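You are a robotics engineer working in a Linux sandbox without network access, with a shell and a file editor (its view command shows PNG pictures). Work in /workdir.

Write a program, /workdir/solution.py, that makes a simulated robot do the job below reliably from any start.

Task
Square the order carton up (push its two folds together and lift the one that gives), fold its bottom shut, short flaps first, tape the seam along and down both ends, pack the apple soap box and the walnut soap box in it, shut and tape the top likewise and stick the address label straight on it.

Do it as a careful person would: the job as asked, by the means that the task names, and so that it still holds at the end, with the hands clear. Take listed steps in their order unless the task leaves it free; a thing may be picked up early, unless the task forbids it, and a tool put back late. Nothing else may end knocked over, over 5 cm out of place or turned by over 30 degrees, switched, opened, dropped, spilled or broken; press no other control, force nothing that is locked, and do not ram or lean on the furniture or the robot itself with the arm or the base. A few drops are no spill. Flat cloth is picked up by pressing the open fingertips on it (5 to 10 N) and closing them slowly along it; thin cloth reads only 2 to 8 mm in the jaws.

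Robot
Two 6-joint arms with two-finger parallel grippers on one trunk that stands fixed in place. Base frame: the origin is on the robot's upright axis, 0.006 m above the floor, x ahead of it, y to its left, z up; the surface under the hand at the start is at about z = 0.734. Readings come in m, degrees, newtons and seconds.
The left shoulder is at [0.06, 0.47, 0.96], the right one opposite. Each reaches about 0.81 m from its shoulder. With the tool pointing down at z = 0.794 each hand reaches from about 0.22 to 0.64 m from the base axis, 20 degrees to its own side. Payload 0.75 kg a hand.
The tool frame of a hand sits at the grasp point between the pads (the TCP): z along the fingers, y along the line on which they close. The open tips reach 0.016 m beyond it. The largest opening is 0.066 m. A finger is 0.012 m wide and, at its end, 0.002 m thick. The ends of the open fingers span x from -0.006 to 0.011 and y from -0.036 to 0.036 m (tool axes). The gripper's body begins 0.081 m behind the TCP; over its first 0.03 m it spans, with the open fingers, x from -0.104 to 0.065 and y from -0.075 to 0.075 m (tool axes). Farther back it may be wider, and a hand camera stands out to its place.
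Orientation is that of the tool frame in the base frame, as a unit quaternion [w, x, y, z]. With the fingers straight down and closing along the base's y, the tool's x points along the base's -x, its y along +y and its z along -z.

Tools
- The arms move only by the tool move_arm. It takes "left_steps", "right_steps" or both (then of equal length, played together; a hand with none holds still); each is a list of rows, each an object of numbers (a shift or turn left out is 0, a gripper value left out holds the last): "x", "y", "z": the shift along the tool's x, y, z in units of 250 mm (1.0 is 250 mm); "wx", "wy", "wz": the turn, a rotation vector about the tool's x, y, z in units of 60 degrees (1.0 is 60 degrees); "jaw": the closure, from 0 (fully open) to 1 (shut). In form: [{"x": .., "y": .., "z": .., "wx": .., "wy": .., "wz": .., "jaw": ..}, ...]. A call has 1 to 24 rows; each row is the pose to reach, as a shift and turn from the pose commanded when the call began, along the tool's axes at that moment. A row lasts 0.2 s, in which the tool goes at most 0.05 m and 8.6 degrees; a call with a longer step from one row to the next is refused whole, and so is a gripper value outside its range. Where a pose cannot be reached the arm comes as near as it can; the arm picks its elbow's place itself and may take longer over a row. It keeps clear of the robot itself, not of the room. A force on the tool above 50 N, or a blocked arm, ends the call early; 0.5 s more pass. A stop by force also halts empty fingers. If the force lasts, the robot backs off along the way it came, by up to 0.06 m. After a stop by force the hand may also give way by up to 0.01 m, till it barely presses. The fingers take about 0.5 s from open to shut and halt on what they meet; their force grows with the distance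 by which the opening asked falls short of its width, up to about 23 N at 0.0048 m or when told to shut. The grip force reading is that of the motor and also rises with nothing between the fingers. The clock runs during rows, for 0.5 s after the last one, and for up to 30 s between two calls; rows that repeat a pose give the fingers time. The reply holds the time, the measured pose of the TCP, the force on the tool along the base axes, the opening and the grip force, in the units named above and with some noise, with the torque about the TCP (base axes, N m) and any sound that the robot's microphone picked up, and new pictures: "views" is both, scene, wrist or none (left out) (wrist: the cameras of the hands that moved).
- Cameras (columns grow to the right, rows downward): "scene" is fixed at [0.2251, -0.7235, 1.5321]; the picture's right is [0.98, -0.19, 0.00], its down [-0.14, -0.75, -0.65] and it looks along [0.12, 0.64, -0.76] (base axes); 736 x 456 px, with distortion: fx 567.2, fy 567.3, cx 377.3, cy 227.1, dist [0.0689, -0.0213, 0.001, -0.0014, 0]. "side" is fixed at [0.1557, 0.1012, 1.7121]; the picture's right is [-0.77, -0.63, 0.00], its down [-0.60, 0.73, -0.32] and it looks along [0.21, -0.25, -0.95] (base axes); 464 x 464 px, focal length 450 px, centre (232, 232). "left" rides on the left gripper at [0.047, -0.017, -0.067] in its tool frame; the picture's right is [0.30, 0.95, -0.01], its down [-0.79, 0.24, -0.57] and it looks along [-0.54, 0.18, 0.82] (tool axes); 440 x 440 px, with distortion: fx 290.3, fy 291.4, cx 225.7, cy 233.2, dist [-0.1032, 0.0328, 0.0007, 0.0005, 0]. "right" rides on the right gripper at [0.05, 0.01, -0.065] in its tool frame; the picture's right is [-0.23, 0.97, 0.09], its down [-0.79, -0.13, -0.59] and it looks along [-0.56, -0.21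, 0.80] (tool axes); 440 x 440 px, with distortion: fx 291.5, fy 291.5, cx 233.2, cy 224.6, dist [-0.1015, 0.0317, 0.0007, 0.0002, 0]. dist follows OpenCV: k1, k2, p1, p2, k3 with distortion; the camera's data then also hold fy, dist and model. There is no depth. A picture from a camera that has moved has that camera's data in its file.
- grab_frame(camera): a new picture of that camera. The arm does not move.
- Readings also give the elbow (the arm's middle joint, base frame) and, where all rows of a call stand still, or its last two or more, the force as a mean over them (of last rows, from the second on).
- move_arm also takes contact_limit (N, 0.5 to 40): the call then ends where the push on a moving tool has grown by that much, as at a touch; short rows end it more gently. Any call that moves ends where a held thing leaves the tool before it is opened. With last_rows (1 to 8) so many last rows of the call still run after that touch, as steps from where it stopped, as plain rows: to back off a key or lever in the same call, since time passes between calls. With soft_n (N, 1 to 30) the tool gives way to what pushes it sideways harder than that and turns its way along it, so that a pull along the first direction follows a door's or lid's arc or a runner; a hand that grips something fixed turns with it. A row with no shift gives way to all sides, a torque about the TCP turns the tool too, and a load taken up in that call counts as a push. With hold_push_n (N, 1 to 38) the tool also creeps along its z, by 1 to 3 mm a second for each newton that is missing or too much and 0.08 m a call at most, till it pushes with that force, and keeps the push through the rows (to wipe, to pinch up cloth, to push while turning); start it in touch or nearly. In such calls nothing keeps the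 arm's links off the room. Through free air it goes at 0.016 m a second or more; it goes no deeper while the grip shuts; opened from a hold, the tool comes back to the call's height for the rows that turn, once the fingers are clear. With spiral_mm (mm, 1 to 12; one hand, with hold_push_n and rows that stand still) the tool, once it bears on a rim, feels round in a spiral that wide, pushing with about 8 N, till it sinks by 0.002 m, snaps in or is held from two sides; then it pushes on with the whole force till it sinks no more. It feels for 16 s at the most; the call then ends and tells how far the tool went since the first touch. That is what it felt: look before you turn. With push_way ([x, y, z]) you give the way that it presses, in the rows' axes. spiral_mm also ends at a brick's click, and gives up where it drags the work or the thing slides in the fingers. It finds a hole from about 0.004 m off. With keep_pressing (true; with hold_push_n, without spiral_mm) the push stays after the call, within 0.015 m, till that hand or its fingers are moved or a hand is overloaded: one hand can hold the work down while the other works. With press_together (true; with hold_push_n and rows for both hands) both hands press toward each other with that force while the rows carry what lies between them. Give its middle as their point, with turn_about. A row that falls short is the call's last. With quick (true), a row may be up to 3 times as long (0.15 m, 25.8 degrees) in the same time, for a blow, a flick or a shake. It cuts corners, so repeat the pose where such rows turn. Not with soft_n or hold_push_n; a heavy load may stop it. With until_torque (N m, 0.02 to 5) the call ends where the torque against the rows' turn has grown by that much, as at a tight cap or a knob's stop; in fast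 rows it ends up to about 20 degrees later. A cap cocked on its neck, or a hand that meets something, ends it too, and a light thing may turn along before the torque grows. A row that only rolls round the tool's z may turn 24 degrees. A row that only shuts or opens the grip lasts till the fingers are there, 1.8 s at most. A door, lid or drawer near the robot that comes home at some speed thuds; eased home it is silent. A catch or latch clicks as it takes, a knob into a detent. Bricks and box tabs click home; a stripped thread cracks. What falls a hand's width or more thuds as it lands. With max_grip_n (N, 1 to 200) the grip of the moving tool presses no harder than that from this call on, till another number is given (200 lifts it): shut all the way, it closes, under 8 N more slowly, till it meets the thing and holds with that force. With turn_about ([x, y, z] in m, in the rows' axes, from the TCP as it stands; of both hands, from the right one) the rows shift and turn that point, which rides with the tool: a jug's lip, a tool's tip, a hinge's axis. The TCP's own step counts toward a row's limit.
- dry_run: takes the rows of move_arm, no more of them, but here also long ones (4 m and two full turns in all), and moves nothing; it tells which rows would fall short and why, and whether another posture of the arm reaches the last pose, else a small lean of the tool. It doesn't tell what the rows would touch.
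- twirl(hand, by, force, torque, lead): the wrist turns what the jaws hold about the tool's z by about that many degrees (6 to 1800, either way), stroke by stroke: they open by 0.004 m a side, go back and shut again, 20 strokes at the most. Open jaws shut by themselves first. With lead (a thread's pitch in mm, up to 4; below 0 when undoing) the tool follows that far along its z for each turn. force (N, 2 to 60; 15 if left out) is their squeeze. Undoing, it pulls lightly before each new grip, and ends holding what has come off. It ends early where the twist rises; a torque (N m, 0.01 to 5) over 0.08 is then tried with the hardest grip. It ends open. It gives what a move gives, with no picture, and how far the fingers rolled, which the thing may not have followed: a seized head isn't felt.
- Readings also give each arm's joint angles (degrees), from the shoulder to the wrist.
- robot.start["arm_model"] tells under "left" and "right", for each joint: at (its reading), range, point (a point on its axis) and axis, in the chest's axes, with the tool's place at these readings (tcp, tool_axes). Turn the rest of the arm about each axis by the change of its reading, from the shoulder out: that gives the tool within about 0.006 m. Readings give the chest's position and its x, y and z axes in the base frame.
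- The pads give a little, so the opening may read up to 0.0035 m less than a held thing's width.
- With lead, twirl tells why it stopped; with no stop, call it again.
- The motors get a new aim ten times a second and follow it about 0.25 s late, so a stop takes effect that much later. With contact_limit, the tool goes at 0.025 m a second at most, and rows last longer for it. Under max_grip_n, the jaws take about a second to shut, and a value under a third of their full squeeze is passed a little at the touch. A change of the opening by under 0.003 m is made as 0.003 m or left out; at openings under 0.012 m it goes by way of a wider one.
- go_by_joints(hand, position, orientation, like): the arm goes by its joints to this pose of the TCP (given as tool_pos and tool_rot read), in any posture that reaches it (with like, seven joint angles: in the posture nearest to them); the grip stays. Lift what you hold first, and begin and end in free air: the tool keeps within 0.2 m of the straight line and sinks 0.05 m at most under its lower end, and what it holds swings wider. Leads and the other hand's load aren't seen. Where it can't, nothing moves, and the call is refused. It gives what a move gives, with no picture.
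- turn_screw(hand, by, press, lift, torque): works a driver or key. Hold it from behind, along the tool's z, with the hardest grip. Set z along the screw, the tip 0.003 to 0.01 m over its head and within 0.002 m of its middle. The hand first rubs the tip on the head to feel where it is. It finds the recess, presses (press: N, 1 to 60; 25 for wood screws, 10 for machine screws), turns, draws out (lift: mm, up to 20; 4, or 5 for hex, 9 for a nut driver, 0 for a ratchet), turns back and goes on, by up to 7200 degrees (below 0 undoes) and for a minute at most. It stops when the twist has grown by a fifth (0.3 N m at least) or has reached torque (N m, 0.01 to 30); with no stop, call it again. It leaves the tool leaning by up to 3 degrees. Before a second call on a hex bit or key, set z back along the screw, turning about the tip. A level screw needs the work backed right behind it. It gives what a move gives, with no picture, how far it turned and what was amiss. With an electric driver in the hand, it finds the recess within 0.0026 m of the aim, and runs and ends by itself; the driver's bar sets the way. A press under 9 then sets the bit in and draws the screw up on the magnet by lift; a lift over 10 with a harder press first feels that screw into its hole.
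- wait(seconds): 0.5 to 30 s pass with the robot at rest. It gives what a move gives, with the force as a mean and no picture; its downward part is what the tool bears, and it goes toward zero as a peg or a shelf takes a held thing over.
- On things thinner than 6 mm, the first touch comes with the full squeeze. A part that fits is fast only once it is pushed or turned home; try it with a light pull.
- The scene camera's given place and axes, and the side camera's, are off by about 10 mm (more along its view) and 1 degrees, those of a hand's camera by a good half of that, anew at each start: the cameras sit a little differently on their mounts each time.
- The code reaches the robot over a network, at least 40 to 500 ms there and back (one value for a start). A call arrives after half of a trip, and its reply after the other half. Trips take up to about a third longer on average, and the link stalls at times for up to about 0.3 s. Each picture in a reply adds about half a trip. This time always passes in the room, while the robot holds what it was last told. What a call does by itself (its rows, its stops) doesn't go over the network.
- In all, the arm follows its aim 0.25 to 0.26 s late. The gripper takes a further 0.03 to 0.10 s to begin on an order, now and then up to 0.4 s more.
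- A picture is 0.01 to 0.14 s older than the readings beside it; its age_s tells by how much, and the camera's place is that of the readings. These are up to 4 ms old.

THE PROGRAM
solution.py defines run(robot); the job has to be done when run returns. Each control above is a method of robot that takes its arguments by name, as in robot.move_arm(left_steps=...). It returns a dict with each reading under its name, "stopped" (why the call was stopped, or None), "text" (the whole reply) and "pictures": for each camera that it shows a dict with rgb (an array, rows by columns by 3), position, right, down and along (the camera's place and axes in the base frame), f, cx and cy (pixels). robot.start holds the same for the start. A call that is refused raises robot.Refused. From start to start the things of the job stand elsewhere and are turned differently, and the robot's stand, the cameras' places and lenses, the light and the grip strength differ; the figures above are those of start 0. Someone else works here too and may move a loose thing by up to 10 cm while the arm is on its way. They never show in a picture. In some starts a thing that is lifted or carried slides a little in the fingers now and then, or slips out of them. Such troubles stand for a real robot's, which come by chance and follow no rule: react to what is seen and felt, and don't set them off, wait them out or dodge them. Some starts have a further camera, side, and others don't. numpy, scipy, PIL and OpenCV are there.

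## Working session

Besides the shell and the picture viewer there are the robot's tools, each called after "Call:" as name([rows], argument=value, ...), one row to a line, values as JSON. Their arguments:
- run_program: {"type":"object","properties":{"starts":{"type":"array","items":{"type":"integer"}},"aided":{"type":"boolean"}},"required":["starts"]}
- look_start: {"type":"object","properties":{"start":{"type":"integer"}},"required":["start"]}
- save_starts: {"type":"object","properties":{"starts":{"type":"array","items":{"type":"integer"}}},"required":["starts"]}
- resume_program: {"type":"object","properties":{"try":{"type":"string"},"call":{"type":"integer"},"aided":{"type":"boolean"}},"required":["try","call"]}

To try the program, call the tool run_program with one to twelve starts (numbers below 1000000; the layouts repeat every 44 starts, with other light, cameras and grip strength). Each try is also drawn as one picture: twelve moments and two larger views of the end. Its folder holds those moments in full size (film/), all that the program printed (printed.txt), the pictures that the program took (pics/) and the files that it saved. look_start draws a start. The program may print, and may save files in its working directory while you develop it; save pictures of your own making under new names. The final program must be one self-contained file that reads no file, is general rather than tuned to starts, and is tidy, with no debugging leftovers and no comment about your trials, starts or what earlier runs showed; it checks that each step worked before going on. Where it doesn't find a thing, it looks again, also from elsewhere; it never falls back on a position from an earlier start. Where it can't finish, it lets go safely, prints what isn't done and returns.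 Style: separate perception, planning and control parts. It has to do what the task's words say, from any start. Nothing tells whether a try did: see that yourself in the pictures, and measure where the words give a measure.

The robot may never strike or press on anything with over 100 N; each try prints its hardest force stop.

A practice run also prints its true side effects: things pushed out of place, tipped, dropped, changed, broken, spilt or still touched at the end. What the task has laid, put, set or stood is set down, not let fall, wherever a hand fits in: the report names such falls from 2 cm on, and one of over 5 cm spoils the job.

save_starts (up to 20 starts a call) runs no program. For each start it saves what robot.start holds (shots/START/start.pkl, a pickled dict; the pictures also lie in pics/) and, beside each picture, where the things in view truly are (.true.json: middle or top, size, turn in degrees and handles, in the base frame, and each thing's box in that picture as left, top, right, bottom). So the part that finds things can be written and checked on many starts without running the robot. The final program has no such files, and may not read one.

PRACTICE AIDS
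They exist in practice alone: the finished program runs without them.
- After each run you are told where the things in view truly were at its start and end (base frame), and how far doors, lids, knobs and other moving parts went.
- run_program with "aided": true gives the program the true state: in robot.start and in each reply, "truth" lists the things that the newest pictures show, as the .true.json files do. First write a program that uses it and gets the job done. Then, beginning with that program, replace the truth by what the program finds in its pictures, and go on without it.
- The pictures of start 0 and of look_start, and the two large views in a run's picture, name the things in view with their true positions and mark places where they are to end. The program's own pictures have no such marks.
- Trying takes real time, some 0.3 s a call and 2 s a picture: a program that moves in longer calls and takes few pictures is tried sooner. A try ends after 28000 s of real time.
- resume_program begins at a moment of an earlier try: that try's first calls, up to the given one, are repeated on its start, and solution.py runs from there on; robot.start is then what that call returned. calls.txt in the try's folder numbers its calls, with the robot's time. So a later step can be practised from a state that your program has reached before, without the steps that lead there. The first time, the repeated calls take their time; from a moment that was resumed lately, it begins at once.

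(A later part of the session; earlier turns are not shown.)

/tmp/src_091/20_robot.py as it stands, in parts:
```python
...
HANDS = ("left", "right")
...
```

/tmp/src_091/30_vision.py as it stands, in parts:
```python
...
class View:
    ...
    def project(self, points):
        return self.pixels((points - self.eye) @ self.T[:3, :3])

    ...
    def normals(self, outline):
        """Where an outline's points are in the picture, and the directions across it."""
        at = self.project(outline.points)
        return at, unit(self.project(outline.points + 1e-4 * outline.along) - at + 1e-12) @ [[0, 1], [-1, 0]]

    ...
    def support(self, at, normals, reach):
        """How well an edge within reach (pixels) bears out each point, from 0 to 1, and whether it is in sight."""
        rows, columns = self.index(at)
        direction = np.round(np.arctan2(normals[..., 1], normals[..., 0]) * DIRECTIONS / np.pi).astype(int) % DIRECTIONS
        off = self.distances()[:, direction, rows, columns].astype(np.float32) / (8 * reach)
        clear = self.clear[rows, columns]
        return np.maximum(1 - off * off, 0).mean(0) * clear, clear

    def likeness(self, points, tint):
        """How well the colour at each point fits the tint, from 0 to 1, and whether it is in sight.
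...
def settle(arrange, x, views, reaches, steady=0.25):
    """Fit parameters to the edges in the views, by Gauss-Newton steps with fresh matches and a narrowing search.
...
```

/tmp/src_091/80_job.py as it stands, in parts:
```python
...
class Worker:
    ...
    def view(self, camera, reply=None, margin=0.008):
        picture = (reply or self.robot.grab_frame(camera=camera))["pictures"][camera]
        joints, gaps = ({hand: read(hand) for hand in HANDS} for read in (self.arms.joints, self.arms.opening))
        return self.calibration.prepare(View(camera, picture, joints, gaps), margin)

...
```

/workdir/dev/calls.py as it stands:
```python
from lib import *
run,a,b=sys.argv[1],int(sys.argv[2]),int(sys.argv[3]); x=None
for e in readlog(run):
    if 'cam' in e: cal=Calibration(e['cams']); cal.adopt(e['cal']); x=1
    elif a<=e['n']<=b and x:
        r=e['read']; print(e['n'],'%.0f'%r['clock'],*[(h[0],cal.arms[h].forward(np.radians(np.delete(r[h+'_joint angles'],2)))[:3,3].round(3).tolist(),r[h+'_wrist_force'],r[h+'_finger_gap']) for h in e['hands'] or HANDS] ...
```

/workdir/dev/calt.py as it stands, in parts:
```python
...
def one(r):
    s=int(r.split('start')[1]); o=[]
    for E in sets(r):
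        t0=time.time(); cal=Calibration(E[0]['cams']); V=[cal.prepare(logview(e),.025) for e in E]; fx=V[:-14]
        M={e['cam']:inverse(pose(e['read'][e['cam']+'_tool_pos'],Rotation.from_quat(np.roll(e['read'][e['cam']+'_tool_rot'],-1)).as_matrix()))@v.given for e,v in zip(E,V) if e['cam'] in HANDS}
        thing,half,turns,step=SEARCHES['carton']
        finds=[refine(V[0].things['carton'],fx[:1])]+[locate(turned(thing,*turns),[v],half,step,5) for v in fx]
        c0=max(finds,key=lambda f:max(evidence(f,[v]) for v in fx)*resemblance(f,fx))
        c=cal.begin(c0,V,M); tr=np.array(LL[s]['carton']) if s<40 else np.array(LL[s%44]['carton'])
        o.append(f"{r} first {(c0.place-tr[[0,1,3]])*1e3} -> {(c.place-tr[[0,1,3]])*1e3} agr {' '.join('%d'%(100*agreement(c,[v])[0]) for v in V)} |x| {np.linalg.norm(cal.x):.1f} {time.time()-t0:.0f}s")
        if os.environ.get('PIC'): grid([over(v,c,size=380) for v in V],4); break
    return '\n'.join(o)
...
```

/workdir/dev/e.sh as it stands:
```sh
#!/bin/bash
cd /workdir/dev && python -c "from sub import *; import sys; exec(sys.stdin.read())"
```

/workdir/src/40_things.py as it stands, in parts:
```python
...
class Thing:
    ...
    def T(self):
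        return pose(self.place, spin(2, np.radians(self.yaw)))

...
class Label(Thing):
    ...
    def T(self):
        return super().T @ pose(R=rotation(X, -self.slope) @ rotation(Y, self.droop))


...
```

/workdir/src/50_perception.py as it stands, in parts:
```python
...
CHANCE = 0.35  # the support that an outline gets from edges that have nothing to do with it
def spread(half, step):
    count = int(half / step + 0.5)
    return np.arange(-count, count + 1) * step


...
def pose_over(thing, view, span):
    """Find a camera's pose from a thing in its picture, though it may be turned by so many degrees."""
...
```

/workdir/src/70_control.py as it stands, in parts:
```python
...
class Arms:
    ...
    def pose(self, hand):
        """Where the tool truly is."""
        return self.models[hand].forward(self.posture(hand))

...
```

View /workdir/pics/m.png

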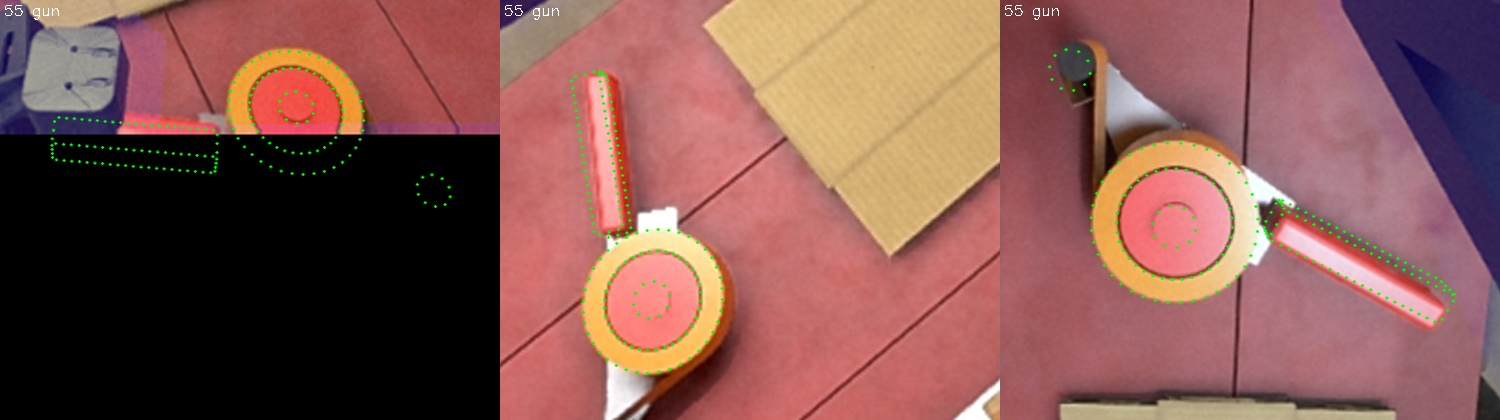

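```bash
cd /workdir/dev && PIC=1 python calt.py 099_start104; cat ../src/70_control.py
```

```text
099_start104 first [ 4.7 -0.2  4. ] -> [-3.9  1.4  2. ] agr 50 86 87 79 87 82 88 84 94 83 60 67 84 83 81 83 |x| 4.3 10s


# ======================================================================================
# Control
# ======================================================================================

ROW_NAMES, ROW_UNITS = ("x", "y", "z", "wx", "wy", "wz"), np.repeat([0.25, np.pi / 3], 3)


class Arms:
    """Moves the arms along planned paths, making up for the friction and softness of their joints."""

    def __init__(self, robot, models):
        self.robot, self.reading, self.models = robot, robot.start, models
        self.aim = {hand: self.read_pose(hand) for hand in HANDS}  # the pose last commanded
        self.goal = {hand: self.joints(hand) for hand in HANDS}  # the posture that it should bring about
        self.gap = dict.fromkeys(HANDS, OPEN)
        self.force = dict.fromkeys(HANDS, np.zeros(3))
        self.load = dict.fromkeys(HANDS, Boxes())  # what is carried, in the tool's frame, from its heavy middle to its working end
        self.weight = dict.fromkeys(HANDS, 0.0)
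        self.sense = dict.fromkeys(HANDS, np.zeros(6))  # which way each joint last moved
        self.trim = dict.fromkeys(HANDS, np.zeros((2, 6)))  # the lag beyond the model's, for either sense
        self.heard = ""

    def read_pose(self, hand):
        return pose(self.reading[hand + "_tool_pos"], Rotation.from_quat(np.roll(self.reading[hand + "_tool_rot"], -1)).as_matrix())

    def joints(self, hand):
        return np.radians(np.delete(self.reading[hand + "_joint angles"], 2))

    def opening(self, hand):
        return self.reading[hand + "_finger_gap"]

    def flipped(self, hand):
        """Is the wrist bent backward?"""
        return (self.goal[hand] + self.models[hand].offsets)[4] < 0

    def give(self, hand, q, force):
        """How far the joints give when the hand bears its load and pushes with this force."""
        if not len(self.load[hand].half):
            return self.models[hand].give(q, force)
        middle, end = self.load[hand].T[[0, -1], :3, 3]
        return self.models[hand].give(q, self.weight[hand] * UP, middle) + self.models[hand].give(q, force, end)

    def posture(self, hand):
        """The joint readings, less what the joints give unseen under load."""
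        return self.joints(hand) - FLEX * self.give(hand, self.joints(hand), self.force[hand])

    def pose(self, hand):
        """Where the tool truly is."""
        return self.models[hand].forward(self.posture(hand))

    def target(self, hand):
        """Where the tool is meant to be."""
        return self.models[hand].forward(self.goal[hand])

    def spread(self, dimensions=3):
        """How much farther apart the hands are than they are meant to be, in space or seen from above."""
        return np.subtract(*(np.linalg.norm((T("left") - T("right"))[:dimensions, 3]) for T in (self.pose, self.target)))

    def boxes(self, hand):
        return self.models[hand].boxes(self.joints(hand), self.opening(hand), load=self.load[hand])

    def free(self, hand):
        return not len(self.load[hand].half) and not self.force[hand].any()

    def astray(self, hand):
        """Is the arm far from the posture that is meant?"""
        return effort(self.pose(hand), self.target(hand), 0.09, 25) > 1 or self.joints(hand)[4] * self.goal[hand][4] < -0.02

    def restate(self, hand):
        """Command the aim outright, if the robot will have it, so that the rows that follow count from a known pose."""
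        T, like = self.aim[hand], np.insert(np.degrees(self.goal[hand]), 2, 0)
        try:
            self.reading = self.robot.go_by_joints(hand=hand, position=T[:3, 3].tolist(), like=like.tolist(),
                                                   orientation=np.roll(Rotation.from_matrix(T[:3, :3]).as_quat(), 1).tolist())
        except self.robot.Refused:
            return False
        return True

    def command(self, hand, q, force, sense):
        """The pose to command so that the arm takes the posture q while the fingertips push with the force."""
        model = self.models[hand]
        trim = (self.trim[hand] * (1 + np.outer([-1, 1], sense))).sum(0) / 2
        q = np.clip(q + (1 + FLEX) * self.give(hand, q, force) - model.lag(q, sense) - trim, *(LIMITS + [0.01, -0.01]).T)
        return Arm(hand).forward(np.maximum(q, [-9, -9, 0.36, -9, -9, -9]))

    def follow(self, tracks, **options):
        """Play a track of (posture, opening, force) for each of the given hands."""
        hands, rows = list(tracks), []
        last = [(self.aim[hand], self.goal[hand], self.sense[hand]) for hand in hands]
        for states in zip(*tracks.values()):
            senses = [np.clip(sense + (q - goal) / 0.003, -1, 1) for (q, _, _), (_, goal, sense) in zip(states, last)]
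            aims = np.array([self.command(hand, q, force, sense) for hand, (q, _, force), sense in zip(hands, states, senses)])
            rows.append((aims, states, senses))
            last = [(aim, q, sense) for aim, (q, _, _), sense in zip(aims, states, senses)]
        while rows:
            before = [np.array([self.aim[hand] for hand in hands])] + [row[0] for row in rows]
            rows = [(aims, *row[1:]) for start, row in zip(before, rows) for aims in steps(start, row[0], 0.049, 8.5)]
            rows = rows[self.send(hands, rows[:24], **options):]

    def send(self, hands, rows, **call):
        """One call of move_arm; gives how many of the rows were played."""
        for k, hand in enumerate(hands):
            moves = twist(inverse(self.aim[hand]) @ np.array([aims[k] for aims, _, _ in rows])) / ROW_UNITS
            call[hand + "_steps"] = [dict(zip(ROW_NAMES, move), jaw=float(np.clip(1 - states[k][1] / OPEN, 0, 1)))
                                     for move, (_, states, _) in zip(moves.tolist(), rows)]
        self.reading = self.robot.move_arm(**call)
        self.heard += str(self.reading.get("heard"))
        stopped, cut_short = self.reading["stopped"], re.search(r"(?:stopped in|the arm can:) row (\d+)", self.reading["text"])
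        played = min(max(int(cut_short.group(1)), 1), len(rows)) if cut_short else len(rows)
        for hand, aim, state, sense in zip(hands, *rows[played - 1]):
            self.aim[hand], self.sense[hand] = self.read_pose(hand) if stopped else aim, sense
            self.goal[hand], self.gap[hand], self.force[hand] = state
        if stopped:
            trouble = stopped if "left the tool" not in stopped or any(len(self.load[hand].half) for hand in hands) else None
        elif cut_short:  # where the wrist is straight, rows can get stuck, but the joints can go on
            D("! short", [self.goal[hand][4] for hand in hands])  #D
            passed = any(abs(self.goal[hand][4]) < 0.3 for hand in hands) and all(self.restate(hand) for hand in hands)
            trouble = None if passed else "a pose is out of reach"
        else:
            trouble = "an arm is not where it should be" if any(self.astray(hand) for hand in hands) else None
        if trouble:
            for hand in hands:
                self.aim[hand], self.goal[hand], self.force[hand] = self.read_pose(hand), self.joints(hand), np.zeros(3)
            raise Trouble(trouble)
        return played - bool(stopped)

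    def travel(self, hand, path, gap, speed=1.0):
        """Go along a path in joint space, starting and ending softly."""
        T = Arm(hand).forward(path)
        work = np.maximum(effort(T[:-1], T[1:], 0.044, 7.7), np.degrees(abs(np.diff(path, axis=0))).max(1) / 12) / speed
        count = int(work.sum()) + 3
        pace = np.minimum(np.minimum(np.arange(count) + 1, count - np.arange(count)), 3)
        marks = np.cumsum(pace) / pace.sum() * work.sum()
        rows = np.transpose([np.interp(marks, np.r_[0, np.cumsum(work)], joint) for joint in path.T])
        self.trim[hand] = self.trim[hand] * (count < 5)
        self.follow({hand: [(q, gap if 2 * k >= count - 3 else self.gap[hand], np.zeros(3)) for k, q in enumerate(rows)]})

    def play(self, motion, *phases, back=False):
        """Play a motion, or some phases of it, from where the hands are."""
        tracks = {hand: [] for hand in motion.hands}
        T, force, gap = (np.array([now(hand) for hand in motion.hands]) for now in (self.target, self.force.get, self.gap.get))
        for key in motion.keys[::-1 if back else 1]:
            if key.phase in phases or not phases:
                way = steps(T, key.T, key.step, key.turn, key.rows)
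                for part, poses in zip(np.arange(1, len(way) + 1) / len(way), way):
                    for hand, at, push, opening in zip(motion.hands, poses, force + part * (key.force - force), gap + part * (key.gap - gap)):
                        q = self.models[hand].backward(at, self.flipped(hand))
                        if headroom(q) < -3:
                            raise Trouble(f"the {hand} arm doesn't reach")
                        tracks[hand].append((q, opening, push))
                T, force, gap = key.T, key.force, key.gap
        self.follow(tracks)

    def here(self, hands, **how):
        """A motion that begins where the hands are."""
        hands = (hands,) if isinstance(hands, str) else hands
        return Motion(hands, *([now(hand) for hand in hands] for now in (self.target, self.gap.get)), force=[self.force[hand] for hand in hands], **how)

    def true_up(self, hands, tolerance=0.0012):
        """In free air: correct the command till the joints read as they should."""
        for _ in range(3):
            astray = [hand for hand in hands if effort(self.pose(hand), self.target(hand), tolerance, 1) > 1]
            for hand in astray:
                off, sense = np.clip(self.posture(hand) - self.goal[hand], -0.07, 0.07), self.sense[hand]
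                self.trim[hand] = self.trim[hand] + off * np.clip(1 + 0.6 * np.outer([-1, 1], sense), 0, 1)
                self.sense[hand] = np.where(abs(off) > 0.002, -np.sign(off), sense)
            if astray:
                self.follow({hand: [(self.goal[hand], self.gap[hand], self.force[hand])] for hand in astray})

    def catch_up(self, hands):
        """Aim as much farther on as the table's drag has held the hands back."""
        wanted = np.array([self.target(hand) for hand in hands])
        for _ in range(2):
            self.play(self.here(hands).by((wanted - [self.pose(hand) for hand in hands])[:, :3, 3] * [1, 1, 0], step=0.008))

    def start(self, motion):
        """From close by, come exactly to where a motion begins."""
        self.play(Motion(motion.hands, motion.keys[0].T, motion.keys[0].gap))
        self.true_up(motion.hands)

    def grip(self, hand, force=200):
        self.follow({hand: [(self.goal[hand], 0.0, self.force[hand])] * 6}, max_grip_n=force)

    def carry(self, hand, load, weight):
        self.load[hand], self.weight[hand] = load, weight

    def release(self, hand, gap=OPEN):
        self.load[hand] = Boxes()
        self.follow({hand: [(self.goal[hand], gap, self.force[hand])] * 3}, max_grip_n=200)

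    def wait(self, seconds):
        self.reading = self.robot.wait(seconds=seconds)
```

```bash
cd /workdir && sed -n '/^class Planner/,$p' src/60_planning.py; python - <<'EOF'
import cv2
a=cv2.imread('/workdir/pics/m.png'); cv2.imwrite('/workdir/pics/m.png',a[:380,:760])
EOF
```

```text
class Planner:
    """Chooses among motions, and finds ways to them, that keep the arms clear of the room, the things and each other."""

    def __init__(self, arms, things):
        self.arms, self.things = arms, things
        self.random = np.random.default_rng(0)
        self.table_edge = None

    def on_table(self, points):
        """How far all the points lie inside the table's edge."""
        return apply(inverse(self.table_edge), points)[..., 0].min()

    def furniture(self, without=()):
        return sum((thing.solids() for name, thing in self.things.items() if name not in without), STAND + ROOM_WALLS)

    def obstacles(self, moving, without=()):
        table = Boxes.spanning((0, 1, -1.2, 1, 0.5, self.things["carton"].table))
        return sum((self.arms.boxes(hand) for hand in HANDS if hand not in (*moving, *without)), self.furniture(without) + table)

    def postures(self, motion):
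        """Choose how each wrist is bent. Gives the cost of that, which is infinite where the arm can't follow."""
        T, total = motion.series("T"), 0.0
        motion.q = []
        for k, hand in enumerate(motion.hands):
            both = [self.arms.models[hand].backward(T[:, k], flipped) for flipped in (False, True)]
            costs = [np.inf, np.inf]
            for flipped, q in enumerate(both):
                room, jump = headroom(q).min(), abs(np.diff(q, axis=0)).max(initial=0)
                if room > 3 and jump < 0.9:
                    travel = np.linalg.norm((q[0] - self.arms.goal[hand]) * JOINT_COST)
                    costs[flipped] = 0.05 * max(15 - room, 0) + max(jump - 0.5, 0) + 0.15 * travel
            flipped = int(costs[1] < costs[0])
            motion.q.append(both[flipped])
            total += min(costs)
        return total

    def tightness(self, motion, obstacles, furniture, margin):
        """The cost of the narrow places on a motion, which is infinite where it would hit something."""
        gaps, count = motion.gaps(), len(motion.hands)
        work, load = motion.work(), {**self.arms.load, **motion.load}
        whole, bodies = ([self.arms.models[hand].boxes(motion.q[k], gaps[:, k], tips, load[hand] if tips or not len(work.half) else Boxes())
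                          for k, hand in enumerate(motion.hands)] for tips in (True, False))
        room = min(min(bodies[k].clearance(obstacles).min(), whole[k].clearance(furniture + motion.around).min()) for k in range(count))
        if count == 2 and room > margin:
            room = min(room, whole[0].clearance(whole[1]).min() - 0.005)
        if room < margin:
            return np.inf
        near = min(body.clearance(work, 0.02).min() for body in bodies)
        swept = work.clearance(furniture, 0.03)
        if near < 0 or swept.min() < min(0.008, swept[0] - 0.002):
            return np.inf
        return 40 * max(margin + 0.025 - room, 0) + 60 * max(0.012 - near, 0) + 40 * (0.03 - swept.min())

    def feasible(self, motions, without=(), margin=0.005, only_better=False):
        """The motions that can be done, with their costs completed; the things named don't count as obstacles."""
        obstacles = {hands: self.obstacles(hands, without) for hands in (HANDS[:1], HANDS[1:], HANDS)}
        furniture, best = self.furniture(without), np.inf
        for motion in sorted(motions, key=lambda motion: motion.cost):
            if motion.cost < best:
                motion.cost += self.postures(motion)
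            if motion.cost < best:
                motion.cost += self.tightness(motion, obstacles[motion.hands], furniture, margin)
            if motion.cost < best:
                best = motion.cost if only_better else best
                yield motion

    def options(self, name, thing, make, **choices):
        """The alternatives of a motion. Where each hand has its styles, only the best of either hand are paired."""
        if isinstance(choices.get("styles", [{}])[0], dict):
            yield from alternatives(make, thing, **choices)
            return
        styles = choices.pop("styles")
        for values in product(*choices.values()):
            choice, best = {key: [value] for key, value in zip(choices, values)}, []
            for hand in HANDS:
                alone = alternatives(make, thing, styles=[{hand: style} for style in styles] * all(best), **choice)
                best.append([motion.choice["styles"] for motion in sorted(self.feasible(alone, (name, *HANDS)), key=lambda m: m.cost)[:4]])
            yield from alternatives(make, thing, styles=[{**left, **right} for left, right in product(*best)], **choice)

    def best(self, motions, without=(), margin=0.005):
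        return min(self.feasible(motions, without, margin, only_better=True), key=lambda motion: motion.cost, default=None)

    def best_on(self, name, thing, margin=0.005, **skill):
        """The best motion on a thing, if there is one, given that a hand that isn't needed is out of the way."""
        return self.best(self.options(name, thing, **skill), (name, *HANDS), margin)

    def choose(self, purpose, motions, without=(), margin=0.005):
        motion = self.best(motions, without, margin)
        if not motion:
            raise Trouble("no way to " + purpose)
        return motion

    def swept(self, motion, work=True):
        """The space that arms and work take up, key by key."""
        arms = zip(motion.hands, motion.q, motion.gaps().T)
        return sum((self.arms.models[hand].boxes(q, gap, load=motion.load.get(hand, Boxes())) for hand, q, gap in arms),
                   motion.work() if work else Boxes())

    def given(self, **things):
        """A planner for which these things are there, or are so."""
        other = copy.copy(self)
        other.things = dict(self.things, **things)
        return other

    def without(self, *names):
        other = copy.copy(self)
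        other.things = {name: thing for name, thing in self.things.items() if name not in names}
        return other

    def keeping_clear(self, zone):
        """A planner that also avoids a swept space."""
        boxes = Boxes(zone.T.reshape(-1, 4, 4), np.tile(zone.half, (len(zone.T), 1)))
        return self.given(zone=Thing(0, 0, 0, 0).changed(local_solids=boxes))

    def route(self, hand, goal, gap):
        """A path in joint space: straight if that is free, else over a random road map, with less margin if need be."""
        model, obstacles = self.arms.models[hand], self.obstacles([hand])
        ends = np.array([self.arms.goal[hand], goal])

        def room(q):
            return model.boxes(q, gap, load=self.arms.load[hand]).clearance(obstacles)

        def free(q):
            away = np.linalg.norm((q[:, None] - ends) * JOINT_COST, axis=2)
            return room(q) >= np.minimum(margin, (room_at_ends - 0.003 + margin * away).min(1))

        room_at_ends = room(ends)
        for count, margin in ((0, 0.035), (200, 0.035), (500, 0.025), (800, 0.015)):
            along = np.clip(self.random.uniform(-0.5, 1.5, (count, 1)) + self.random.normal(0, 0.2, (count, 6)), 0, 1)
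            aside = self.random.normal([0, -0.6, -0.1, 0, 0, 0], [0.5, 0.3, 0.35, 0.4, 0.5, 0.3], (count, 6)) * (0.8 + count / 700)
            lifts = pose(self.random.normal(UP, 0.5, (count // 6, 3)) * self.random.uniform(0.02, 0.3, (count // 6, 1)))
            nodes = np.vstack([ends[0] + (goal - ends[0]) * along + self.random.uniform(0, 1, (count, 1)) * aside,
                               *(model.backward(lifts @ model.forward(q), q[4] < -model.offsets[4]) for q in ends)])
            nodes = np.vstack([ends, nodes[headroom(nodes) > 4]])
            path = path_over(nodes[free(nodes)], free)
            if path is not None:
                return path
        raise Trouble(f"no free way for the {hand} arm")

    def retreat(self, hand):
        """A short, straight motion that gains the hand as much room as it can."""
        T, model = self.arms.target(hand), self.arms.models[hand]
        ways = unit([-T[:3, 2], *product((-1, 0, 1), (-1, 0, 1), (0.2, 1, 3))])
        q = model.backward(shifted(T, np.multiply.outer((0.01, 0.03, 0.06), ways)), self.arms.flipped(hand))
        room = model.boxes(np.nan_to_num(q), self.arms.opening(hand), load=self.arms.load[hand]).clearance(self.obstacles([hand]))
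        gains = np.where(headroom(q) > 0, room, -1).sum(0) + 0.005 * ways[:, 2]
        return self.arms.here(hand).by(0.06 * ways[gains.argmax()], step=0.008)

    def viewpoints(self, hand, mount, target, distances, slant=0.5, count=150, way=-UP):
        """Poses from which the hand's camera looks at the target, past its fingers and roughly this way."""
        for _ in range(count):
            sight = unit(self.random.normal(0, slant, 3) * [1, 1, 0] + way)
            camera = pose(target - sight * self.random.uniform(*distances), axes(sight, heading(self.random.uniform(0, 360))))
            yield Motion(hand, camera @ pose(R=spin(0, -0.15)) @ inverse(mount), OPEN, cost=0.6 * np.linalg.norm(sight - way) / slant)
```

View /workdir/pics/m.png

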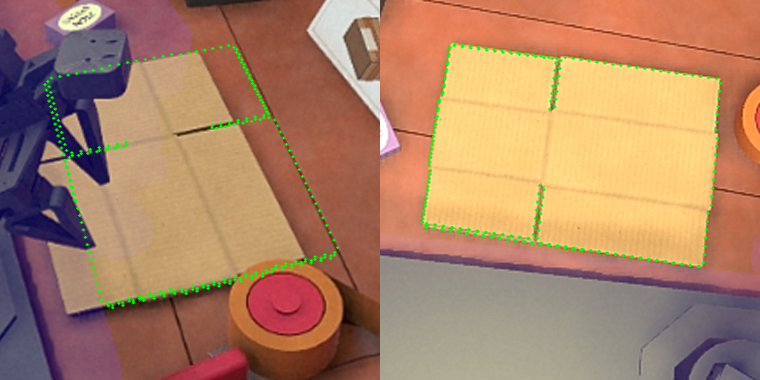

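```bash
cd /workdir && dev/e.sh <<'EOF'
sub(50,"pose_over(carton, view, span if view.name in HANDS else 3)","pose_over(carton, view, span if view.name in HANDS else min(span, 6))")
EOF
sed -i 's/|x| {np.linalg.norm(cal.x):.1f}/|x| {np.linalg.norm(cal.x):.1f} fixed {[np.degrees(twist(cal.mounts[n])[3:]).round(1).tolist() for n in cal.cameras if n not in HANDS]}/' dev/calt.py; cd dev; python calt.py $(cd ../runs; ls -d 099* 094* 090*) | cut -c1-260
```

```text
090_start44 first [1.3 4.6 3. ] -> [-7.7  0.4  0.7] agr 82 91 58 74 79 79 88 88 65 80 71 81 77 78 86 78 |x| 3.2 fixed [[0.5, -0.1, -0.4], [-0.7, 0.1, -0.2]] 11s
090_start49 first [ 5.5 11.2  3. ] -> [0.2 0.1 0.8] agr 80 92 91 86 86 81 80 87 92 84 85 79 91 80 88 91 |x| 4.5 fixed [[-0.9, 0.3, -0.3], [0.1, 0.4, -0.2]] 11s
090_start50 first [-0.3  9.5 -5. ] -> [-4.9  3.9  3. ] agr 84 89 78 82 79 81 73 80 78 84 87 86 78 77 79 78 |x| 3.7 fixed [[-0.3, 0.9, -0.2], [0.5, -0.1, 0.1]] 10s
090_start53 first [-5.8 -6.1 -7. ] -> [-0.7 -1.  -0.9] agr 85 91 87 96 85 86 84 90 94 69 93 87 78 91 77 92 |x| 2.6 fixed [[0.4, 0.1, -0.1], [0.5, -0.7, 0.2]] 10s
090_start54 first [ 7.2 11.2 -6. ] -> [-2.6  2.4  2.1] agr 88 92 79 88 81 84 85 78 88 86 81 83 86 86 76 88 |x| 3.0 fixed [[-0.2, -0.2, 0.6], [-0.4, 0.9, -0.6]] 10s
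090_start56 first [ 1.  -5.7  7. ] -> [-0.6 -0.3  0.8] agr 94 90 73 68 79 76 76 78 74 77 85 83 87 87 77 80 |x| 3.6 fixed [[0.4, -0.7, 0.8], [0.3, 0.3, 0.3]] 10s
090_start62 first [-4.3 -1.2 -3. ] -> [1.1 3.  1.6] agr 91 88 86 92 76 84 79 74 92 95 84 83 81 94 83 85 |x| 2.7 fixed [[0.5, -0.2, 0.4], [0.0, 0.3, 0.4]] 10s
090_start74 first [-1.4  3.8  1. ] -> [0.5 0.4 3.5] agr 80 84 77 74 80 76 74 72 85 87 84 88 76 75 77 85 |x| 4.1 fixed [[-0.7, -0.2, -0.7], [-0.3, 0.1, -0.2]] 10s
094_start44 first [1.4 4.6 3. ] -> [-6.5 -1.1  1.2] agr 81 91 58 76 77 72 69 84 67 80 73 81 76 79 87 79 |x| 3.0 fixed [[0.5, -0.0, -0.4], [-0.6, 0.2, -0.2]] 10s
094_start46 first [-14.7   8.   -2. ] -> [-3.9  0.3  2.2] agr 84 91 92 77 87 87 87 92 91 90 80 87 87 85 78 87 |x| 2.9 fixed [[-0.3, -0.0, 0.1], [-0.3, 0.2, -0.3]] 10s
094_start50 first [-0.3  9.2 -5. ] -> [-5.   3.6  2.6] agr 84 89 79 80 76 79 70 82 79 85 88 88 78 77 89 79 |x| 3.9 fixed [[-0.4, 0.9, -0.2], [0.5, -0.1, 0.1]] 10s
094_start51 first [ -3.7  -0.4 -11. ] -> [ 4.1 -2.2 -0.9] agr 85 92 84 89 69 85 74 79 68 86 89 84 80 88 87 94 |x| 3.6 fixed [[-0.5, -0.0, 0.2], [0.2, 0.1, 0.2]] 10s
094_start53 first [-5.8 -6.1 -7. ] -> [-1.7 -1.3 -0.9] agr 85 92 84 98 85 86 84 91 93 85 94 90 80 89 84 89 |x| 2.0 fixed [[0.4, 0.1, -0.1], [0.5, -0.7, 0.2]] 10s
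094_start76 first [-16.4 -12.1   0. ] -> [-6.8  0.8  3.4] agr 82 91 84 87 72 77 83 75 81 79 69 76 91 74 93 85 |x| 4.6 fixed [[0.6, 0.1, 0.3], [-0.9, -0.7, -0.8]] 10s
099_start101 first [ 0.1 -9.7 -6. ] -> [ 1.6 -1.1  2.3] agr 85 87 76 77 79 77 81 87 88 89 82 77 80 74 85 79 |x| 4.6 fixed [[-0.9, 1.1, -0.0], [-0.3, 0.3, 0.0]] 10s
099_start102 first [-11.2 -20.7   3. ] -> [-3.9 -2.2  3.6] agr 87 92 92 87 76 79 93 85 87 83 79 90 78 62 92 84 |x| 3.4 fixed [[-0.1, -0.6, 0.2], [-0.4, -0.3, 0.1]] 10s
099_start103 first [-14.5   5.8 -10. ] -> [-0.6  3.   1.4] agr 80 93 92 82 74 85 91 79 82 73 89 75 81 78 87 77 |x| 3.9 fixed [[0.8, 0.5, 0.7], [-0.4, 0.5, -0.0]] 10s
099_start104 first [ 4.7 -0.2  4. ] -> [-3.9  1.4  2. ] agr 50 86 87 79 87 82 88 84 94 83 60 67 84 83 81 83 |x| 4.3 fixed [[-0.9, -2.0, -0.2], [-0.4, 0.0, 0.3]] 10s
099_start105 first [ 5.4 -7.7  0. ] -> [-7.1 -1.5  1.8] agr 86 90 76 81 83 76 69 72 68 62 90 75 77 83 73 83 |x| 3.7 fixed [[0.4, -1.1, -0.6], [-0.3, 0.2, -0.3]] 10s
099_start89 first [-10.7 -14.5   7. ] -> [-2.8  1.6  5.4] agr 81 84 87 84 86 88 81 84 84 83 81 92 77 84 83 93 |x| 3.5 fixed [[0.9, 0.4, 0.3], [-0.6, 0.4, -0.6]] 10s
099_start92 first [-5.6 -5.5 -4. ] -> [-6.2 -3.4  0.3] agr 93 88 87 60 87 86 89 75 72 84 85 88 72 81 85 79 |x| 4.2 fixed [[0.2, 0.1, -0.5], [-0.4, -0.2, -0.2]] 10s
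099_start99 first [  3.9 -19.3   1. ] -> [3.6 1.5 2.8] agr 81 89 75 87 93 86 83 86 88 87 83 81 85 81 84 77 |x| 3.9 fixed [[0.8, 0.9, 0.4], [0.2, 0.7, -0.1]] 10s
```

```bash
cd /workdir && dev/e.sh <<'EOF'
sub(50,"pose_over(carton, view, span if view.name in HANDS else min(span, 6))","pose_over(carton, view, span if view.name in HANDS else 3)")
cut(50,"    turns = np.stack(np.meshgrid(spread(span, 1)","    settle(lambda x: (outline, solids, [start",'''    degrees = np.array(list(product(spread(span, 1), spread(span, 1), spread(span, 2.5))))
    cameras = view.T @ pose(R=Rotation.from_rotvec(np.radians(degrees)).as_matrix())
    edges, patches = (view.eye + (points - view.eye) @ cameras[:, :3, :3] @ view.T[:3, :3].T for points in (shown.points, thing.patches()[::2]))
    (support, clear), (alike, bare) = view.support(view.project(edges), view.normals(shown)[1], 7), view.likeness(patches, thing.tint)
    start = cameras[((support - CHANCE * clear).sum(1) + (alike - 0.5 * bare).sum(1) - 9 * ((degrees / span) ** 2).sum(1)).argmax()]
''')
EOF
cd dev; python calt.py $(cd ../runs; ls -d 099* 094* 090* 089* 086* 082*) | sed 's/first.*->//; s/fixed.*//' | cut -c1-260; python calls.py 099_start105 84 100 | cut -c1-330
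```

```text
082_start1  [-3.3  2.9  3. ] agr 83 86 89 87 82 84 86 87 82 81 88 85 90 87 90 84 |x| 3.1 
082_start10  [-0.8  0.2  0.9] agr 90 90 82 84 74 80 73 75 87 85 86 78 83 81 85 82 |x| 3.1 
082_start11  [-0.1 -2.3  0.4] agr 81 87 84 82 82 79 81 82 82 87 91 76 86 77 87 84 |x| 3.0 
082_start2  [-2.7  1.4  0.9] agr 86 89 80 80 77 81 86 86 87 86 85 84 89 86 83 85 |x| 2.9 
082_start4  [-8.7 -0.1 -0.2] agr 74 90 85 88 75 93 85 82 87 78 82 82 83 80 84 83 |x| 2.9 
082_start7  [ 1.4 -5.3  4.2] agr 77 89 84 87 68 76 76 87 85 83 93 88 83 83 89 92 |x| 3.9 
086_start1  [-3.3  2.7  3. ] agr 83 86 88 85 83 84 86 85 83 79 86 88 91 83 88 86 |x| 3.2 
086_start44  [-6.4 -1.1  1. ] agr 81 91 60 75 78 68 68 88 66 81 74 82 76 78 85 79 |x| 3.2 
086_start62  [1.  3.4 1.2] agr 91 88 88 91 76 82 77 75 93 95 83 85 83 92 83 87 |x| 2.7 
086_start73  [25.8  3.3 -3. ] agr 84 92 86 88 86 83 82 85 83 83 77 80 75 79 79 75 |x| 3.8 
086_start74  [0.9 1.  2.7] agr 79 86 86 74 84 79 83 82 89 88 84 87 78 78 72 83 |x| 4.5 
086_start80  [-2.1  6.1 -1.6] agr 89 86 83 89 84 89 86 88 83 82 80 68 83 78 83 83 |x| 3.9 
089_start44  [-6.5 -1.   1.3] agr 81 91 58 77 78 70 66 84 66 79 70 81 77 80 87 77 |x| 3.1 
089_start48  [-6.9 -0.3  0.7] agr 78 90 83 83 78 83 87 84 86 85 83 82 83 82 84 88 |x| 2.9 
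089_start53  [-1.4 -1.6 -1.2] agr 87 92 83 97 84 86 85 90 92 82 93 89 81 92 83 90 |x| 1.9 
089_start62  [0.9 3.4 1.2] agr 91 88 87 92 78 83 79 76 94 94 83 84 83 93 83 87 |x| 2.6 
089_start63  [-0.  -1.8  2.5] agr 82 87 88 94 85 85 84 85 81 79 87 85 79 81 74 91 |x| 3.6 
089_start80  [-2.   6.1 -1.6] agr 89 87 81 89 83 88 83 86 82 82 80 69 84 77 82 85 |x| 4.0 
090_start44  [-6.  -0.9  1.4] agr 81 91 58 76 79 70 68 83 65 80 72 82 78 77 85 78 |x| 3.1 
090_start49  [-1.9  0.5  2.9] agr 89 92 92 87 86 81 80 88 92 82 87 77 91 79 86 90 |x| 4.5 
090_start50  [-4.9  3.9  3. ] agr 84 89 78 82 79 81 73 80 78 85 87 86 78 77 79 78 |x| 3.7 
090_start53  [-1.6 -1.4 -1.2] agr 84 91 87 96 85 86 84 89 93 84 94 89 80 91 84 89 |x| 1.9 
090_start54  [-2.5  2.6  1.9] agr 88 92 79 89 81 84 85 78 87 86 81 83 86 86 76 88 |x| 3.0 
090_start56  [-0.6 -0.3  0.8] agr 94 90 73 68 79 76 76 79 74 77 85 83 87 87 77 80 |x| 3.6 
090_start62  [1.1 3.  1.7] agr 91 88 85 92 77 84 79 74 92 95 84 84 81 94 83 85 |x| 2.7 
090_start74  [0.5 0.4 3.5] agr 80 84 77 74 80 77 74 72 85 87 84 88 76 75 77 85 |x| 4.1 
094_start44  [-7.  -1.1  1.6] agr 81 91 58 78 77 71 71 85 67 79 73 81 76 79 87 79 |x| 2.9 
094_start46  [-4.   2.3  1.3] agr 79 91 91 79 86 85 81 88 91 90 80 87 87 84 79 87 |x| 3.0 
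094_start50  [-5.   3.6  2.6] agr 84 89 79 80 76 79 70 82 79 85 88 88 78 77 89 79 |x| 3.9 
094_start51  [ 4.5 -2.3 -0.7] agr 85 92 85 89 69 85 75 79 67 87 89 84 79 88 88 95 |x| 3.6 
094_start53  [-1.6 -1.4 -1. ] agr 85 92 84 98 85 86 84 91 93 83 94 88 80 88 84 89 |x| 2.0 
094_start76  [-6.9  1.   3.4] agr 82 91 83 87 71 78 83 75 80 79 70 76 91 74 92 84 |x| 4.6 
099_start101  [ 1.6 -1.1  2.3] agr 85 87 76 77 79 77 81 87 88 89 82 77 80 74 85 79 |x| 4.6 
099_start102  [-3.9 -2.3  3.5] agr 87 92 92 87 76 79 93 85 87 82 79 91 77 62 94 83 |x| 3.4 
099_start103  [-0.6  2.9  1.3] agr 80 93 92 82 73 85 91 79 82 73 88 76 81 78 87 77 |x| 3.9 
099_start104  [-5.7  2.3  2.6] agr 74 86 87 78 86 81 86 84 94 84 60 67 84 83 81 83 |x| 3.4 
099_start105  [-7.1 -1.5  1.8] agr 86 90 76 81 83 76 69 72 68 62 90 75 77 83 73 83 |x| 3.7 
099_start89  [-2.8  1.5  5.3] agr 81 84 87 84 86 88 81 85 83 82 80 92 77 84 83 93 |x| 3.5 
099_start92  [-6.2 -3.4  0.4] agr 93 88 87 59 87 86 89 75 72 84 85 88 72 81 85 79 |x| 4.2 
099_start99  [3.6 1.5 2.8] agr 81 89 75 87 93 86 83 87 88 87 83 81 84 81 84 77 |x| 3.9 
87 188 ('l', [0.404, 0.066, 0.842], [-3.5, 6.0, 0.8], 0.0656) 
88 190 ('l', [0.426, 0.015, 0.823], [-5.0, 7.6, 1.4], 0.0656) 
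91 191 ('l', [0.426, 0.015, 0.825], [-5.7, 8.4, 0.7], 0.0656) ('r', [0.417, -0.05, 0.995], [-3.9, -5.3, -0.8], 0.066) 
94 192 ('l', [0.426, 0.014, 0.826], [-4.9, 7.3, 0.1], 0.0656) ('r', [0.419, -0.046, 1.001], [-2.9, -4.0, -1.1], 0.066) 
97 194 ('l', [0.426, 0.011, 0.827], [-2.5, 5.9, -1.2], 0.0656) ('r', [0.421, -0.041, 1.009], [-1.8, -2.3, -1.8], 0.066) 
98 197 ('l', [0.428, 0.071, 0.841], [6.6, -7.4, -2.6], 0.0656) 
99 201 ('r', [0.224, -0.543, 0.999], [1.7, 0.0, 1.3], 0.066) 
100 202 ('l', [0.428, 0.071, 0.84], [5.4, -7.6, -2.0], 0.0656) ('r', [0.219, -0.547, 0.999], [-0.6, -0.6, -3.7], 0.066) 
```

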